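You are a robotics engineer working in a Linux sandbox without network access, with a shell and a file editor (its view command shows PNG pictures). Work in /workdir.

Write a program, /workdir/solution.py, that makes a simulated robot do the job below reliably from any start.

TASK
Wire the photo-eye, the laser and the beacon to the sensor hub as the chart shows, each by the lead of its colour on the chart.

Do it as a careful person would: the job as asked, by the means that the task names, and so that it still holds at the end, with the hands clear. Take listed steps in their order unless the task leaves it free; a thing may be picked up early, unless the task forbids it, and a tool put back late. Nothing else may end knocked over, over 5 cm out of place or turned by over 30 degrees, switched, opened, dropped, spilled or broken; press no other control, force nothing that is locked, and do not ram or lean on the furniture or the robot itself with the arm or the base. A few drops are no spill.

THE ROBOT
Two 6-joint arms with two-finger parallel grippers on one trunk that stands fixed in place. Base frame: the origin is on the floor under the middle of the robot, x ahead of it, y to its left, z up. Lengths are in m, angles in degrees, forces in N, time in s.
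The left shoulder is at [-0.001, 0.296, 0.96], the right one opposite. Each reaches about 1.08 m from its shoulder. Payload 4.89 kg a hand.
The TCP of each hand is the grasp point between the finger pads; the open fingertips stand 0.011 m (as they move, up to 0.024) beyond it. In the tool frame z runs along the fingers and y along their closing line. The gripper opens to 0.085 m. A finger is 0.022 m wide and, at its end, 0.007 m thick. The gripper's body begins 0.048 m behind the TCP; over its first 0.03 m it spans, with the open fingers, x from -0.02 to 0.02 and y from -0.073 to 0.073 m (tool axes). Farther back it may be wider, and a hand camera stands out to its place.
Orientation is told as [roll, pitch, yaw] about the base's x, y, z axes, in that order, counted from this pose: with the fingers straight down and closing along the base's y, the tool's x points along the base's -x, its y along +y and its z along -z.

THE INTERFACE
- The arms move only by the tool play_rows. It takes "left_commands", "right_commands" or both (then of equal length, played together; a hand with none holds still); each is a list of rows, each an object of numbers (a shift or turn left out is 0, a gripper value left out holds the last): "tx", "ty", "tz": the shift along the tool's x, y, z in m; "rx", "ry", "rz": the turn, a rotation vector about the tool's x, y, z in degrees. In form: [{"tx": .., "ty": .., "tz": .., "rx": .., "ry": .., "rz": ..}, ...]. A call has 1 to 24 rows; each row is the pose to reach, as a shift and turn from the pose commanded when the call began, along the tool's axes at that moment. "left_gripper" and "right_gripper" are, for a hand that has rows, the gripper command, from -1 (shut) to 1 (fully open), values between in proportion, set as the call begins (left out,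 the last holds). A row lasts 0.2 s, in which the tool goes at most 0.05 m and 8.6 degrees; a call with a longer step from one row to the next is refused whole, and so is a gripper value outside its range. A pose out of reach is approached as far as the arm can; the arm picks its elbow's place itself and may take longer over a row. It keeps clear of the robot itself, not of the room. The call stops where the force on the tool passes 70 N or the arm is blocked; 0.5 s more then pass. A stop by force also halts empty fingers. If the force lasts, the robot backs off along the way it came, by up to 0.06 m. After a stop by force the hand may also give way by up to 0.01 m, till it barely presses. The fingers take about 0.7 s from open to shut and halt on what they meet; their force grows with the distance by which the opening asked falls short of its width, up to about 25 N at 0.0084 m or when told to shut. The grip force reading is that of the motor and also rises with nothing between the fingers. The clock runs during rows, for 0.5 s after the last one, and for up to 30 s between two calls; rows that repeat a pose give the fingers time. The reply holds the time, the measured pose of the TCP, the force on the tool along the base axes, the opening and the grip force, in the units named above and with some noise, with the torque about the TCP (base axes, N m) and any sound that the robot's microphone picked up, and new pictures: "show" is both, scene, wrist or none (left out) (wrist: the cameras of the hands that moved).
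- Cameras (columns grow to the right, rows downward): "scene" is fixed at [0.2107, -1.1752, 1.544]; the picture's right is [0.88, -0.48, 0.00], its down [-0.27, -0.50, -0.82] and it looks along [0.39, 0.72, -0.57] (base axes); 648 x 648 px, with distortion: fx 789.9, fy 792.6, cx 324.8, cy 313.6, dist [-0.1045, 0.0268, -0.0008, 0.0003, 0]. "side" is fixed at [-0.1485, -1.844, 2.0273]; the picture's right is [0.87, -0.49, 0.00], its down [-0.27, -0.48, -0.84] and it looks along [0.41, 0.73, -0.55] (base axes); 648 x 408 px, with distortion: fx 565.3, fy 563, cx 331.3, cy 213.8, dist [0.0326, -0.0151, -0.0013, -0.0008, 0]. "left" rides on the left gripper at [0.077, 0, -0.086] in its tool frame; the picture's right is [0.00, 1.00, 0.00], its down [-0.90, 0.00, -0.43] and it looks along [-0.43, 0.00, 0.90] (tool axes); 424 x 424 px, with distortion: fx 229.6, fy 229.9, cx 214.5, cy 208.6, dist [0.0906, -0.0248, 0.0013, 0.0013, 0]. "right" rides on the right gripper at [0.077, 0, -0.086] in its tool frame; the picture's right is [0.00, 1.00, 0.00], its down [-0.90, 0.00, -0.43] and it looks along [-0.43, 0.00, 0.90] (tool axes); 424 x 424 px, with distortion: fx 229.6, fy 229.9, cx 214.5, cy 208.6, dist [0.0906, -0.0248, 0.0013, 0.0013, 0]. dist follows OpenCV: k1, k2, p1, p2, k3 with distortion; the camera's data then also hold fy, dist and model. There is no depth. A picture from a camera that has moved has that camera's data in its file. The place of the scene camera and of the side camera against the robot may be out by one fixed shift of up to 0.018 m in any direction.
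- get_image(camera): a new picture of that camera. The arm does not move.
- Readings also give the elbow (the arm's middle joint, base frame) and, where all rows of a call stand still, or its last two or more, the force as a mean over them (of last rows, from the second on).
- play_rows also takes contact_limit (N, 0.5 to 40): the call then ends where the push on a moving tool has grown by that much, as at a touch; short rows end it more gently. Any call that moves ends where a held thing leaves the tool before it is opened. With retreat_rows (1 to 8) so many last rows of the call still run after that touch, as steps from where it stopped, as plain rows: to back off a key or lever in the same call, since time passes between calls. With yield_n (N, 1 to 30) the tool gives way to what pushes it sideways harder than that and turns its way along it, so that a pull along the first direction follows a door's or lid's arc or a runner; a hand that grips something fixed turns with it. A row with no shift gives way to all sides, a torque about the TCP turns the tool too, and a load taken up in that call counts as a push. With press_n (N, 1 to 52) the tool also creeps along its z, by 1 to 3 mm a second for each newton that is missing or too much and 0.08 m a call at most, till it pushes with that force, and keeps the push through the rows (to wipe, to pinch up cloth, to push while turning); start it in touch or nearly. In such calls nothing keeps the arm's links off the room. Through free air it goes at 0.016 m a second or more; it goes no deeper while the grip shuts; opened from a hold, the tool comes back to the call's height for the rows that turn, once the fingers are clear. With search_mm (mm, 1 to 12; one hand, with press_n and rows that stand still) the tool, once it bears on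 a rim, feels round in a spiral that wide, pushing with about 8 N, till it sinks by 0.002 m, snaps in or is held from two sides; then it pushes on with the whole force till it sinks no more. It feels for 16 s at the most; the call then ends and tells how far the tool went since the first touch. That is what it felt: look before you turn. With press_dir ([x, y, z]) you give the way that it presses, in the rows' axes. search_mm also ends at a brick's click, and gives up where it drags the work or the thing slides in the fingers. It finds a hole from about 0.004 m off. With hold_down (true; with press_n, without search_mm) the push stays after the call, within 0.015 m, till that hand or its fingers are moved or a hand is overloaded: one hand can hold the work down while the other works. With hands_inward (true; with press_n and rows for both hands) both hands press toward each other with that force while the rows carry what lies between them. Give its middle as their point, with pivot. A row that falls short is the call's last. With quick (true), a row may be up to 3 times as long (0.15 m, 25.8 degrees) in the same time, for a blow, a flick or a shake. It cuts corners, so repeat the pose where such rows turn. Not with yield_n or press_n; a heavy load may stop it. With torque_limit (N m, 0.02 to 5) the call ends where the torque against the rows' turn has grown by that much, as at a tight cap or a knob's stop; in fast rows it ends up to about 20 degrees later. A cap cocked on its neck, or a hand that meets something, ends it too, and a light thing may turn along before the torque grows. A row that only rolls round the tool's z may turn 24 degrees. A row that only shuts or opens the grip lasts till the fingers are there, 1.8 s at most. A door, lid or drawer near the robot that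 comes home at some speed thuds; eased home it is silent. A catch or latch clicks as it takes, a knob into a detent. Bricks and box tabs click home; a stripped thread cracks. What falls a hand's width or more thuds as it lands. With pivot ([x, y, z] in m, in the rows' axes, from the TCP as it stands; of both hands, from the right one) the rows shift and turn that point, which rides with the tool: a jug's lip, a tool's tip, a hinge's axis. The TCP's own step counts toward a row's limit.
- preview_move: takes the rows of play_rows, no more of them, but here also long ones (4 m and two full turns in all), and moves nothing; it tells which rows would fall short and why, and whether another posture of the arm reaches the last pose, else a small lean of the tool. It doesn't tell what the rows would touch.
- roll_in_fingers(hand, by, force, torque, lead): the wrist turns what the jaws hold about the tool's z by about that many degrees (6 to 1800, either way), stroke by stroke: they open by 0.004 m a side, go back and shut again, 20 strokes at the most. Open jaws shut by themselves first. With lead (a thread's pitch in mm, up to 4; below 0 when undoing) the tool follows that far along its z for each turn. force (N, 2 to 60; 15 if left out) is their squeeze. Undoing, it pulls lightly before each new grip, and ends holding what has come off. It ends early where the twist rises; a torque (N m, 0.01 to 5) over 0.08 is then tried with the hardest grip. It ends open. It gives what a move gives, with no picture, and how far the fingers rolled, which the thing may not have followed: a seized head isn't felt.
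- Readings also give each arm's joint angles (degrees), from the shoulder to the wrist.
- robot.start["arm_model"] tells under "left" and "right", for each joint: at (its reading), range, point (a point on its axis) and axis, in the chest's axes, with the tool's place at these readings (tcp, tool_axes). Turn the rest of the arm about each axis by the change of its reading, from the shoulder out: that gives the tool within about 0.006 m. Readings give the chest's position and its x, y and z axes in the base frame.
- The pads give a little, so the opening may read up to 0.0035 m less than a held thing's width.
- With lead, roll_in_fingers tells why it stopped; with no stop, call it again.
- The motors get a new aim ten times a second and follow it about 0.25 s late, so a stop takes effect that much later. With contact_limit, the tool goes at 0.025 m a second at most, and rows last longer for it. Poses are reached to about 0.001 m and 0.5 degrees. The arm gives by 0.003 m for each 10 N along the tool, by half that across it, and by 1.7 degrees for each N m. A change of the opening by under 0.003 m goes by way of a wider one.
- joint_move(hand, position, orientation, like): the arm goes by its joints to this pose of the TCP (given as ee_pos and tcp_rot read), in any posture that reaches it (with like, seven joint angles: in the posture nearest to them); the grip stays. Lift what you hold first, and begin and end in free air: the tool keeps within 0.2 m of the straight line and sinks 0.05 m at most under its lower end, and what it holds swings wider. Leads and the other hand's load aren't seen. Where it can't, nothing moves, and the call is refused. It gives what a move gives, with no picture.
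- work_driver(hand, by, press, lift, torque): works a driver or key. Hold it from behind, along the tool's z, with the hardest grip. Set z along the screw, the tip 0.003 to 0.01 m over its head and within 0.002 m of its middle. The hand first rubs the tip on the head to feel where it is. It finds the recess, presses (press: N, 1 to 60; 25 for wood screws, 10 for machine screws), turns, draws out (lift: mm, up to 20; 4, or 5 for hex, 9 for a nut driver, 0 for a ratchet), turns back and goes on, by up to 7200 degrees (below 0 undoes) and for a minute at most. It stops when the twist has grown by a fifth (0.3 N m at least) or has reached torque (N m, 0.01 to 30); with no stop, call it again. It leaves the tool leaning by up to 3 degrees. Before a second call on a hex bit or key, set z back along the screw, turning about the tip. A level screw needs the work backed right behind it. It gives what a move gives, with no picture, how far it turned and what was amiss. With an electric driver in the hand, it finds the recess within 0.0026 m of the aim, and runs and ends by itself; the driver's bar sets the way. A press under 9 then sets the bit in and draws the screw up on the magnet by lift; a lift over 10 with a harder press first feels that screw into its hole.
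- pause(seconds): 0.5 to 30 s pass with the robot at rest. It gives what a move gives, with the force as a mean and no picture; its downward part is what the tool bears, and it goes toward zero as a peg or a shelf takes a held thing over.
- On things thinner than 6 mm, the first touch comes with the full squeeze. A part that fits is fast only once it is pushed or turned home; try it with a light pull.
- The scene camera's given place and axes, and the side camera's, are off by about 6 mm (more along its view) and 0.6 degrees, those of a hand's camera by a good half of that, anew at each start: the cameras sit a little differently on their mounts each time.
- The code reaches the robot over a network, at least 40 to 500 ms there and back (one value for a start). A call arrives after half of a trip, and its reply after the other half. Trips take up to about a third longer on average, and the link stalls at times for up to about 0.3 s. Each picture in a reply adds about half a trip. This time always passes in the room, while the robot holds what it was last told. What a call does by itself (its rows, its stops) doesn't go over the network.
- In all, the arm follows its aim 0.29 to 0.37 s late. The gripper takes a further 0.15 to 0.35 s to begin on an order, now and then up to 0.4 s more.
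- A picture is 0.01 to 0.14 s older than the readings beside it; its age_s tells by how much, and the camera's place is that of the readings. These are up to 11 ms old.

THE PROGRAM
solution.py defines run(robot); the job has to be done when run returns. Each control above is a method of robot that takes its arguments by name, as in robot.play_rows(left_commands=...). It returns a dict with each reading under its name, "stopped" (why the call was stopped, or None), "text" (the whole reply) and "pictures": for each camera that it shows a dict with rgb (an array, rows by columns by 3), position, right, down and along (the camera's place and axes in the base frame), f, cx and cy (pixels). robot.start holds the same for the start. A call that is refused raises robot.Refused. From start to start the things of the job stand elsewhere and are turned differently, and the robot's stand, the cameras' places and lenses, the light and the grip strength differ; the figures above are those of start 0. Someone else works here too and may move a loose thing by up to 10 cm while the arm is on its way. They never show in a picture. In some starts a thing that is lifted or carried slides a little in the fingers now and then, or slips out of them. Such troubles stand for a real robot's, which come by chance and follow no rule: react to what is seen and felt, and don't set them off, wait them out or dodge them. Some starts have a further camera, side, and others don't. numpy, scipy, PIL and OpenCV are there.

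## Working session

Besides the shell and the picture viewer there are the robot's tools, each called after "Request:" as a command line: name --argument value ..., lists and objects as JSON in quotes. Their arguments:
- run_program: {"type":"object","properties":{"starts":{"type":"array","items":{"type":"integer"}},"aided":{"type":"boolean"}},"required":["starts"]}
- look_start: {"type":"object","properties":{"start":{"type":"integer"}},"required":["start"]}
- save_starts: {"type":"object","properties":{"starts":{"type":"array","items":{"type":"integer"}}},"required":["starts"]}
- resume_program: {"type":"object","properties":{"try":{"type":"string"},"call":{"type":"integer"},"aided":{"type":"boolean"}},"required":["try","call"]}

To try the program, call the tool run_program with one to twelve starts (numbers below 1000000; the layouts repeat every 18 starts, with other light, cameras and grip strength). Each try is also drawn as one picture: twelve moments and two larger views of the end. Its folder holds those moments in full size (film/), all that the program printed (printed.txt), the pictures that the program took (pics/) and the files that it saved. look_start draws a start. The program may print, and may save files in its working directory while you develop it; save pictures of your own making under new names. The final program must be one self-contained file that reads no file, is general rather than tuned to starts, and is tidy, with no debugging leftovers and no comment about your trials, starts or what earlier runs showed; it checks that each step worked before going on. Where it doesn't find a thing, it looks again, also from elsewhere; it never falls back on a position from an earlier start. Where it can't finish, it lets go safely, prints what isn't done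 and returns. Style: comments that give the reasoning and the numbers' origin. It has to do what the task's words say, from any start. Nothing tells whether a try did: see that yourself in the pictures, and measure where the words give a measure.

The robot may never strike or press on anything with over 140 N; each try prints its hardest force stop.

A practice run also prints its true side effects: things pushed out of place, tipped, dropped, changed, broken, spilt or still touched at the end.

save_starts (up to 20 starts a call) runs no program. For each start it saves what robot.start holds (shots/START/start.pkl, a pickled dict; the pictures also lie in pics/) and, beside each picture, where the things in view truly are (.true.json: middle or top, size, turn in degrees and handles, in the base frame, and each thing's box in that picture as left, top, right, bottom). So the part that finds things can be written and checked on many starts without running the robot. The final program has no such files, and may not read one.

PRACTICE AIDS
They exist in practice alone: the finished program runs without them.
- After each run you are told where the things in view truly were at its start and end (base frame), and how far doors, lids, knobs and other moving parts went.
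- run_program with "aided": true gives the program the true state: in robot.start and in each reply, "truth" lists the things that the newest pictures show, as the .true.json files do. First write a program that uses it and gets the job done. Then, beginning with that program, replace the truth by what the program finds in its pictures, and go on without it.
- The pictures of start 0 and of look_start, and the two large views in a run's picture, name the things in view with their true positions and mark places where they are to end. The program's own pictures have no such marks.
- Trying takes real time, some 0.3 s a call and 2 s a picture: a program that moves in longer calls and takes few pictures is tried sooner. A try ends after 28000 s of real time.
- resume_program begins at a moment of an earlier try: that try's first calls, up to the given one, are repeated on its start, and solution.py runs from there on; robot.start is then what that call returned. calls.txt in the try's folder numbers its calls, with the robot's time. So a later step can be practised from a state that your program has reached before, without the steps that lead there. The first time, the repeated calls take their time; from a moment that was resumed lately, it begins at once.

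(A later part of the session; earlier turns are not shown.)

Request:
run_program --starts '[555012,555013,555014,555015,555016,555017,864009,864014,864016,864000,864002,864010]'

```text
start 555012: the program ran to its end; ended at 689 s after 289 calls; force stops 0; side effects: none; picture: runs/021_start555012/film.png
truly, at the start (base frame, m): yellow lead middle [0.711, -0.235, 0.724]; yellow plug middle [0.747, -0.013, 0.727], turned -9.0 degrees; yellow plug middle [0.667, -0.454, 0.727], turned 167.0 degrees; green lead middle [0.688, -0.344, 0.723]; green plug middle [0.649, -0.126, 0.727], turned 7.0 degrees; green plug middle [0.725, -0.562, 0.727], turned -176.0 degrees; orange lead middle [0.795, -0.385, 0.723]; orange plug middle [0.793, -0.161, 0.727], turned 1.0 degrees; orange plug middle [0.798, -0.608, 0.727], turned -179.0 degrees
truly, at the end (base frame, m): yellow lead middle [0.716, -0.191, 0.742]; yellow plug middle [0.814, -0.065, 0.765], turned -89.0 degrees; yellow plug middle [0.814, -0.327, 0.766], turned -90.0 degrees; green lead middle [0.713, -0.285, 0.742]; green plug middle [0.814, -0.165, 0.766], turned -90.0 degrees; green plug middle [0.814, -0.417, 0.766], turned -90.0 degrees; orange lead middle [0.717, -0.414, 0.747]; orange plug middle [0.814, -0.283, 0.766], turned -90.0 degrees; orange plug middle [0.814, -0.555, 0.766], turned -90.0 degrees; folded orange t-shirt middle [0.773, 0.204, 0.751], turned -89.0 degrees; folded yellow t-shirt middle [0.77, 0.208, 0.73], turned -91.0 degrees
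Moving the green lead.
Moving the orange lead.
Moving the orange lead.
Plugging the yellow lead into its left socket.
Moving the green lead.
Plugging the yellow lead into its right socket.
Plugging the green lead into its left socket.
Plugging the green lead into its right socket.
Plugging the orange lead into its left socket.
Plugging the orange lead into its right socket.
All three devices are wired.

start 555013: the program ran to its end; ended at 532 s after 233 calls; force stops 0; side effects: none; picture: runs/021_start555013/film.png
truly, at the start (base frame, m): yellow lead middle [0.628, -0.258, 0.723]; yellow plug middle [0.654, -0.035, 0.727], turned -7.0 degrees; yellow plug middle [0.61, -0.481, 0.727], turned 178.0 degrees; green lead middle [0.619, -0.266, 0.724]; green plug middle [0.589, -0.044, 0.727], turned 5.0 degrees; green plug middle [0.662, -0.486, 0.727], turned -165.0 degrees; orange lead middle [0.734, -0.266, 0.723]; orange plug middle [0.744, -0.043, 0.727], turned -2.0 degrees; orange plug middle [0.724, -0.49, 0.727], turned 178.0 degrees; folded orange t-shirt middle [0.723, 0.254, 0.751], turned -89.0 degrees
truly, at the end (base frame, m): yellow lead middle [0.665, -0.14, 0.742]; yellow plug middle [0.764, -0.015, 0.766], turned -90.0 degrees; yellow plug middle [0.764, -0.277, 0.766], turned -90.0 degrees; green lead middle [0.663, -0.235, 0.742]; green plug middle [0.764, -0.115, 0.766], turned -90.0 degrees; green plug middle [0.764, -0.367, 0.766], turned -90.0 degrees; orange lead middle [0.667, -0.363, 0.747]; orange plug middle [0.764, -0.233, 0.765], turned -90.0 degrees; orange plug middle [0.764, -0.505, 0.766], turned -90.0 degrees; folded orange t-shirt middle [0.723, 0.254, 0.751], turned -89.0 degrees; folded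 yellow t-shirt middle [0.72, 0.258, 0.73], turned -91.0 degrees
Moving the green lead.
Moving the orange lead.
Plugging the yellow lead into its left socket.
Plugging the yellow lead into its right socket.
Plugging the green lead into its left socket.
Plugging the green lead into its right socket.
Plugging the orange lead into its left socket.
Plugging the orange lead into its right socket.
All three devices are wired.

start 555014: the program ran to its end; ended at 785 s after 332 calls; force stops 0; side effects: none; picture: runs/021_start555014/film.png
truly, at the start (base frame, m): yellow lead middle [0.699, -0.204, 0.724]; yellow plug middle [0.711, 0.019, 0.727], turned -2.0 degrees; yellow plug middle [0.689, -0.427, 0.727], turned -180.0 degrees; green lead middle [0.646, -0.303, 0.723]; green plug middle [0.642, -0.079, 0.727], turned 1.0 degrees; green plug middle [0.65, -0.527, 0.727], turned -179.0 degrees; orange lead middle [0.716, -0.352, 0.724]; orange plug middle [0.727, -0.13, 0.728], turned -5.0 degrees; orange plug middle [0.709, -0.575, 0.727], turned 179.0 degrees; folded orange t-shirt middle [0.723, 0.254, 0.751], turned -89.0 degrees; folded yellow t-shirt middle [0.72, 0.258, 0.73], turned -91.0 degrees
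truly, at the end (base frame, m): yellow lead middle [0.664, -0.144, 0.742]; yellow plug middle [0.764, -0.015, 0.766], turned -89.0 degrees; yellow plug middle [0.764, -0.277, 0.765], turned -90.0 degrees; green lead middle [0.663, -0.235, 0.743]; green plug middle [0.764, -0.115, 0.766], turned -90.0 degrees; green plug middle [0.764, -0.367, 0.766], turned -90.0 degrees; orange lead middle [0.667, -0.374, 0.753]; orange plug middle [0.764, -0.233, 0.766], turned 90.0 degrees; orange plug middle [0.764, -0.505, 0.766], turned 90.0 degrees; folded orange t-shirt middle [0.723, 0.254, 0.751], turned -89.0 degrees; folded yellow t-shirt middle [0.72, 0.258, 0.73], turned -91.0 degrees
Moving the green lead.
Moving the orange lead.
Plugging the yellow lead into its left socket.
Moving the orange lead.
Moving the orange lead.
Plugging the yellow lead into its right socket.
Plugging the green lead into its left socket.
Plugging the green lead into its right socket.
Plugging the orange lead into its left socket.
Moving the orange lead.
Plugging the orange lead into its right socket.
All three devices are wired.

start 555015: the program ran to its end; ended at 504 s after 245 calls; force stops 0; side effects: none; picture: runs/021_start555015/film.png
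truly, at the start (base frame, m): yellow lead middle [0.698, -0.244, 0.723]; yellow plug middle [0.716, -0.024, 0.727], turned -11.0 degrees; yellow plug middle [0.696, -0.465, 0.727], turned 179.0 degrees; green lead middle [0.624, -0.319, 0.723]; green plug middle [0.617, -0.095, 0.727], turned 2.0 degrees; green plug middle [0.631, -0.542, 0.727], turned -178.0 degrees; orange lead middle [0.758, -0.371, 0.726]; orange plug middle [0.742, -0.148, 0.727], turned -176.0 degrees; orange plug middle [0.754, -0.595, 0.727], turned -4.0 degrees; folded orange t-shirt middle [0.723, 0.254, 0.751], turned -89.0 degrees
truly, at the end (base frame, m): yellow lead middle [0.665, -0.14, 0.743]; yellow plug middle [0.764, -0.015, 0.766], turned -90.0 degrees; yellow plug middle [0.764, -0.277, 0.766], turned -90.0 degrees; green lead middle [0.663, -0.235, 0.744]; green plug middle [0.764, -0.115, 0.766], turned -90.0 degrees; green plug middle [0.764, -0.367, 0.766], turned -90.0 degrees; orange lead middle [0.667, -0.373, 0.752]; orange plug middle [0.764, -0.233, 0.765], turned 91.0 degrees; orange plug middle [0.764, -0.505, 0.766], turned 89.0 degrees; folded orange t-shirt middle [0.723, 0.254, 0.751], turned -89.0 degrees; folded yellow t-shirt middle [0.72, 0.258, 0.73], turned -91.0 degrees
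Moving the green lead.
Moving the orange lead.
Plugging the yellow lead into its left socket.
Plugging the yellow lead into its right socket.
Plugging the green lead into its left socket.
Plugging the green lead into its right socket.
Plugging the orange lead into its left socket.
Plugging the orange lead into its right socket.
All three devices are wired.

start 555016: the program ran to its end; ended at 624 s after 287 calls; force stops 0; side effects: none; picture: runs/021_start555016/film.png
truly, at the start (base frame, m): yellow lead middle [0.707, -0.189, 0.723]; yellow plug middle [0.709, 0.035, 0.727], turned 0.0 degrees; yellow plug middle [0.706, -0.413, 0.727], turned 180.0 degrees; green lead middle [0.66, -0.365, 0.723]; green plug middle [0.644, -0.141, 0.727], turned 4.0 degrees; green plug middle [0.675, -0.588, 0.727], turned -176.0 degrees; orange lead middle [0.752, -0.343, 0.723]; orange plug middle [0.75, -0.119, 0.727], turned 0.0 degrees; orange plug middle [0.753, -0.567, 0.727], turned -180.0 degrees
truly, at the end (base frame, m): yellow lead middle [0.665, -0.14, 0.743]; yellow plug middle [0.764, -0.015, 0.766], turned -90.0 degrees; yellow plug middle [0.764, -0.277, 0.766], turned -90.0 degrees; green lead middle [0.663, -0.235, 0.744]; green plug middle [0.764, -0.115, 0.766], turned -90.0 degrees; green plug middle [0.764, -0.367, 0.766], turned -90.0 degrees; orange lead middle [0.667, -0.372, 0.752]; orange plug middle [0.764, -0.233, 0.766], turned 90.0 degrees; orange plug middle [0.764, -0.505, 0.766], turned 90.0 degrees; folded orange t-shirt middle [0.723, 0.254, 0.751], turned -89.0 degrees; folded yellow t-shirt middle [0.72, 0.258, 0.73], turned -91.0 degrees
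Moving the green lead.
Moving the orange lead.
Moving the orange lead.
Plugging the yellow lead into its left socket.
Plugging the yellow lead into its right socket.
Plugging the green lead into its left socket.
Plugging the green lead into its right socket.
Plugging the orange lead into its left socket.
Moving the orange lead.
Plugging the orange lead into its right socket.
All three devices are wired.

start 555017: the program ran to its end; ended at 583 s after 257 calls; force stops 0; side effects: none; picture: runs/021_start555017/film.png
truly, at the start (base frame, m): yellow lead middle [0.683, -0.177, 0.723]; yellow plug middle [0.683, 0.046, 0.727], turned 1.0 degrees; yellow plug middle [0.674, -0.4, 0.727], turned 176.0 degrees; green lead middle [0.633, -0.24, 0.723]; green plug middle [0.634, -0.017, 0.727], turned -2.0 degrees; green plug middle [0.634, -0.464, 0.727], turned -180.0 degrees; orange lead middle [0.679, -0.304, 0.724]; orange plug middle [0.654, -0.087, 0.727], turned -5.0 degrees; orange plug middle [0.727, -0.52, 0.727], turned -173.0 degrees; folded orange t-shirt middle [0.723, 0.254, 0.751], turned -89.0 degrees
truly, at the end (base frame, m): yellow lead middle [0.666, -0.141, 0.742]; yellow plug middle [0.764, -0.015, 0.766], turned -90.0 degrees; yellow plug middle [0.764, -0.278, 0.766], turned -90.0 degrees; green lead middle [0.663, -0.234, 0.743]; green plug middle [0.764, -0.115, 0.766], turned -90.0 degrees; green plug middle [0.764, -0.367, 0.766], turned -90.0 degrees; orange lead middle [0.666, -0.363, 0.747]; orange plug middle [0.764, -0.233, 0.766], turned -90.0 degrees; orange plug middle [0.764, -0.505, 0.766], turned -90.0 degrees; folded orange t-shirt middle [0.723, 0.254, 0.751], turned -89.0 degrees; folded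 yellow t-shirt middle [0.72, 0.258, 0.73], turned -91.0 degrees
Moving the green lead.
Moving the orange lead.
Moving the orange lead.
Plugging the yellow lead into its left socket.
Plugging the yellow lead into its right socket.
Plugging the green lead into its left socket.
Plugging the green lead into its right socket.
Plugging the orange lead into its left socket.
Plugging the orange lead into its right socket.
All three devices are wired.

start 864009: the program ran to its end; ended at 660 s after 300 calls; force stops 0; side effects: none; picture: runs/021_start864009/film.png
truly, at the start (base frame, m): yellow lead middle [0.752, -0.263, 0.726]; yellow plug middle [0.729, -0.043, 0.727], turned 14.0 degrees; yellow plug middle [0.704, -0.473, 0.727], turned 153.0 degrees; green lead middle [0.619, -0.294, 0.723]; green plug middle [0.626, -0.07, 0.727], turned -2.0 degrees; green plug middle [0.613, -0.517, 0.727], turned 178.0 degrees; orange lead middle [0.754, -0.33, 0.725]; orange plug middle [0.756, -0.108, 0.727], turned 0.0 degrees; orange plug middle [0.717, -0.547, 0.727], turned 162.0 degrees
truly, at the end (base frame, m): yellow lead middle [0.666, -0.192, 0.742]; yellow plug middle [0.764, -0.065, 0.766], turned -90.0 degrees; yellow plug middle [0.764, -0.327, 0.766], turned -90.0 degrees; green lead middle [0.663, -0.284, 0.743]; green plug middle [0.764, -0.165, 0.766], turned -90.0 degrees; green plug middle [0.764, -0.417, 0.766], turned -90.0 degrees; orange lead middle [0.667, -0.413, 0.747]; orange plug middle [0.764, -0.283, 0.766], turned -90.0 degrees; orange plug middle [0.764, -0.555, 0.766], turned -90.0 degrees; folded orange t-shirt middle [0.723, 0.204, 0.751], turned -89.0 degrees; folded yellow t-shirt middle [0.72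, 0.208, 0.73], turned -91.0 degrees
Moving the green lead.
Moving the orange lead.
Moving the orange lead.
Plugging the yellow lead into its left socket.
Moving the orange lead.
Plugging the yellow lead into its right socket.
Plugging the green lead into its left socket.
Plugging the green lead into its right socket.
Plugging the orange lead into its left socket.
Plugging the orange lead into its right socket.
All three devices are wired.

start 864014: the program ran to its end; ended at 681 s after 304 calls; force stops 0; side effects: none; picture: runs/021_start864014/film.png
truly, at the start (base frame, m): yellow lead middle [0.715, -0.305, 0.723]; yellow plug middle [0.698, -0.085, 0.727], turned -2.0 degrees; yellow plug middle [0.738, -0.525, 0.727], turned 179.0 degrees; green lead middle [0.735, -0.3, 0.724]; green plug middle [0.757, -0.078, 0.727], turned 6.0 degrees; green plug middle [0.683, -0.518, 0.727], turned 167.0 degrees; orange lead middle [0.786, -0.388, 0.723]; orange plug middle [0.773, -0.164, 0.727], turned 2.0 degrees; orange plug middle [0.8, -0.611, 0.727], turned -176.0 degrees; folded orange t-shirt middle [0.773, 0.204, 0.751], turned -89.0 degrees; folded yellow t-shirt middle [0.77, 0.208, 0.73], turned -91.0 degrees
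truly, at the end (base frame, m): yellow lead middle [0.716, -0.192, 0.742]; yellow plug middle [0.814, -0.065, 0.766], turned -89.0 degrees; yellow plug middle [0.814, -0.328, 0.766], turned -90.0 degrees; green lead middle [0.714, -0.297, 0.746]; green plug middle [0.814, -0.165, 0.766], turned 90.0 degrees; green plug middle [0.814, -0.417, 0.765], turned 90.0 degrees; orange lead middle [0.716, -0.414, 0.747]; orange plug middle [0.814, -0.283, 0.766], turned -89.0 degrees; orange plug middle [0.814, -0.555, 0.766], turned -90.0 degrees; folded orange t-shirt middle [0.773, 0.204, 0.751], turned -89.0 degrees; folded yellow t-shirt middle [0.77, 0.208, 0.73], turned -91.0 degrees
Moving the green lead.
Moving the orange lead.
Moving the orange lead.
Plugging the yellow lead into its left socket.
Plugging the yellow lead into its right socket.
Moving the orange lead.
Plugging the green lead into its left socket.
Moving the orange lead.
Plugging the green lead into its right socket.
Plugging the orange lead into its left socket.
Plugging the orange lead into its right socket.
All three devices are wired.

start 864016: the program ran to its end; ended at 627 s after 291 calls; force stops 0; side effects: none; picture: runs/021_start864016/film.png
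truly, at the start (base frame, m): yellow lead middle [0.663, -0.176, 0.724]; yellow plug middle [0.705, 0.044, 0.727], turned -10.0 degrees; yellow plug middle [0.616, -0.394, 0.728], turned 166.0 degrees; green lead middle [0.641, -0.348, 0.723]; green plug middle [0.658, -0.125, 0.727], turned -6.0 degrees; green plug middle [0.623, -0.57, 0.727], turned 176.0 degrees; orange lead middle [0.728, -0.311, 0.723]; orange plug middle [0.734, -0.088, 0.727], turned -1.0 degrees; orange plug middle [0.723, -0.535, 0.727], turned 179.0 degrees; folded orange t-shirt middle [0.723, 0.254, 0.751], turned -89.0 degrees; folded yellow t-shirt middle [0.72, 0.258, 0.73], turned -91.0 degrees
truly, at the end (base frame, m): yellow lead middle [0.665, -0.141, 0.743]; yellow plug middle [0.764, -0.015, 0.766], turned -89.0 degrees; yellow plug middle [0.764, -0.277, 0.766], turned -90.0 degrees; green lead middle [0.663, -0.235, 0.744]; green plug middle [0.764, -0.115, 0.766], turned -90.0 degrees; green plug middle [0.764, -0.367, 0.766], turned -90.0 degrees; orange lead middle [0.666, -0.364, 0.748]; orange plug middle [0.764, -0.233, 0.766], turned -90.0 degrees; orange plug middle [0.764, -0.505, 0.766], turned -90.0 degrees; folded orange t-shirt middle [0.723, 0.254, 0.751], turned -89.0 degrees; folded yellow t-shirt middle [0.72, 0.258, 0.73], turned -91.0 degrees
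Moving the green lead.
Moving the orange lead.
Moving the orange lead.
Plugging the yellow lead into its left socket.
Moving the green lead.
Plugging the yellow lead into its right socket.
Plugging the green lead into its left socket.
Plugging the green lead into its right socket.
Plugging the orange lead into its left socket.
Plugging the orange lead into its right socket.
All three devices are wired.

start 864000: the program ran to its end; ended at 746 s after 290 calls; force stops 0; side effects: none; picture: runs/021_start864000/film.png
truly, at the start (base frame, m): yellow lead middle [0.711, -0.235, 0.724]; yellow plug middle [0.747, -0.014, 0.727], turned -9.0 degrees; yellow plug middle [0.667, -0.454, 0.727], turned 167.0 degrees; green lead middle [0.688, -0.344, 0.723]; green plug middle [0.649, -0.126, 0.727], turned 7.0 degrees; green plug middle [0.724, -0.562, 0.727], turned -176.0 degrees; orange lead middle [0.795, -0.385, 0.723]; orange plug middle [0.792, -0.161, 0.727], turned 1.0 degrees; orange plug middle [0.798, -0.609, 0.727], turned -179.0 degrees; folded orange t-shirt middle [0.773, 0.204, 0.751], turned -89.0 degrees
truly, at the end (base frame, m): yellow lead middle [0.715, -0.192, 0.743]; yellow plug middle [0.814, -0.066, 0.766], turned -89.0 degrees; yellow plug middle [0.814, -0.328, 0.766], turned -90.0 degrees; green lead middle [0.712, -0.285, 0.744]; green plug middle [0.814, -0.165, 0.766], turned -90.0 degrees; green plug middle [0.814, -0.418, 0.766], turned -90.0 degrees; orange lead middle [0.717, -0.423, 0.753]; orange plug middle [0.814, -0.283, 0.766], turned 90.0 degrees; orange plug middle [0.813, -0.555, 0.766], turned 90.0 degrees; folded orange t-shirt middle [0.773, 0.204, 0.751], turned -89.0 degrees;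 folded yellow t-shirt middle [0.77, 0.207, 0.73], turned -91.0 degrees
Moving the green lead.
Moving the orange lead.
Moving the orange lead.
Plugging the yellow lead into its left socket.
Moving the green lead.
Plugging the yellow lead into its right socket.
Plugging the green lead into its left socket.
Plugging the green lead into its right socket.
Plugging the orange lead into its left socket.
Plugging the orange lead into its right socket.
All three devices are wired.

start 864002: the program ran to its end; ended at 587 s after 258 calls; force stops 0; side effects: none; picture: runs/021_start864002/film.png
truly, at the start (base frame, m): yellow lead middle [0.699, -0.205, 0.724]; yellow plug middle [0.711, 0.019, 0.727], turned -2.0 degrees; yellow plug middle [0.689, -0.427, 0.727], turned -180.0 degrees; green lead middle [0.646, -0.303, 0.723]; green plug middle [0.642, -0.08, 0.727], turned 1.0 degrees; green plug middle [0.65, -0.527, 0.727], turned -179.0 degrees; orange lead middle [0.715, -0.352, 0.724]; orange plug middle [0.726, -0.13, 0.728], turned -5.0 degrees; orange plug middle [0.709, -0.575, 0.727], turned 179.0 degrees; folded orange t-shirt middle [0.723, 0.254, 0.751], turned -89.0 degrees; folded yellow t-shirt middle [0.72, 0.257, 0.73], turned -91.0 degrees
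truly, at the end (base frame, m): yellow lead middle [0.664, -0.146, 0.74]; yellow plug middle [0.763, -0.016, 0.765], turned -87.0 degrees; yellow plug middle [0.763, -0.278, 0.765], turned -90.0 degrees; green lead middle [0.663, -0.235, 0.742]; green plug middle [0.763, -0.115, 0.765], turned -90.0 degrees; green plug middle [0.764, -0.368, 0.766], turned -90.0 degrees; orange lead middle [0.667, -0.363, 0.743]; orange plug middle [0.763, -0.233, 0.765], turned -90.0 degrees; orange plug middle [0.763, -0.505, 0.766], turned -90.0 degrees; folded orange t-shirt middle [0.723, 0.254, 0.751], turned -89.0 degrees; folded yellow t-shirt middle [0.72, 0.257, 0.73], turned -91.0 degrees
Moving the green lead.
Moving the orange lead.
Plugging the yellow lead into its left socket.
Moving the orange lead.
Plugging the yellow lead into its right socket.
Plugging the green lead into its left socket.
Plugging the green lead into its right socket.
Plugging the orange lead into its left socket.
Plugging the orange lead into its right socket.
All three devices are wired.

start 864010: the program ran to its end; ended at 708 s after 282 calls; force stops 0; side effects: none; picture: runs/021_start864010/film.png
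truly, at the start (base frame, m): yellow lead middle [0.666, -0.212, 0.724]; yellow plug middle [0.688, 0.01, 0.727], turned -2.0 degrees; yellow plug middle [0.615, -0.429, 0.727], turned 163.0 degrees; green lead middle [0.647, -0.239, 0.723]; green plug middle [0.616, -0.02, 0.727], turned 4.0 degrees; green plug middle [0.683, -0.457, 0.727], turned -178.0 degrees; orange lead middle [0.742, -0.258, 0.723]; orange plug middle [0.749, -0.034, 0.727], turned -2.0 degrees; orange plug middle [0.735, -0.481, 0.727], turned 178.0 degrees
truly, at the end (base frame, m): yellow lead middle [0.667, -0.149, 0.748]; yellow plug middle [0.764, -0.015, 0.766], turned 90.0 degrees; yellow plug middle [0.764, -0.278, 0.766], turned 91.0 degrees; green lead middle [0.663, -0.236, 0.744]; green plug middle [0.764, -0.115, 0.766], turned -90.0 degrees; green plug middle [0.764, -0.368, 0.766], turned -90.0 degrees; orange lead middle [0.667, -0.364, 0.747]; orange plug middle [0.764, -0.233, 0.766], turned -90.0 degrees; orange plug middle [0.763, -0.505, 0.766], turned -90.0 degrees; folded orange t-shirt middle [0.723, 0.254, 0.751], turned -89.0 degrees; folded yellow t-shirt middle [0.72, 0.257, 0.73], turned -91.0 degrees
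Moving the green lead.
Moving the orange lead.
Plugging the yellow lead into its left socket.
Moving the green lead.
Plugging the yellow lead into its right socket.
Plugging the green lead into its left socket.
Plugging the green lead into its right socket.
Moving the orange lead.
Plugging the orange lead into its left socket.
Plugging the orange lead into its right socket.
All three devices are wired.
```

View /workdir/runs/021_start864002/film.png

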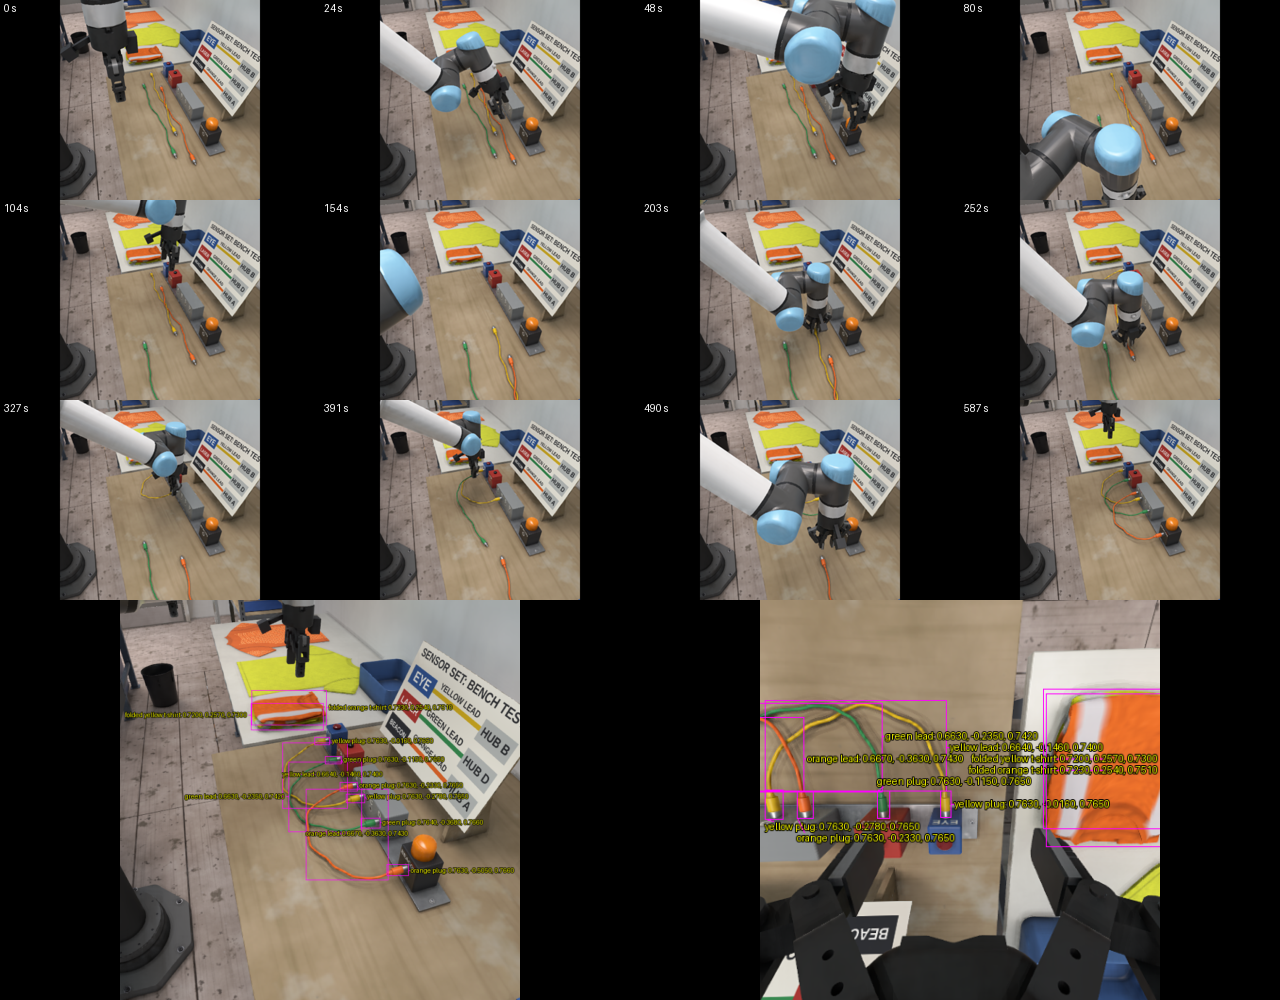

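```bash
cd /workdir && md5sum solution.py runs/020_start720006/solution.py runs/021_start864010/solution.py && cat runs/02[01]_*/printed.txt | sed 's/yellow\|green\|orange/X/' | sort | uniq -c; tail -n 14 solution.py
```

```text
375f2356a3767357baef930475db0612  solution.py
375f2356a3767357baef930475db0612  runs/020_start720006/solution.py
375f2356a3767357baef930475db0612  runs/021_start864010/solution.py
     24 All three devices are wired.
     82 Moving the X lead.
     72 Plugging the X lead into its left socket.
     72 Plugging the X lead into its right socket.

def run(robot):
    hand = Hand(robot, "right")
    job = Job(hand)
    try:
        # The right arm reaches everything; the left one waits before its own shoulder.
        Hand(robot, "left").move(np.array([0.42, 0.33, 1.08]), rest=0)
        job.do()
        print("All three devices are wired.")
    except (GiveUp, robot.Refused) as reason:
        print(f"Not wired: {', '.join(job.undone)}; {reason}.")
        if hand.shut:
            set_down(hand, hand.place, hand.yaw)
        hand.move(hand.place + 0.05 * Z, contact_limit=6)
```

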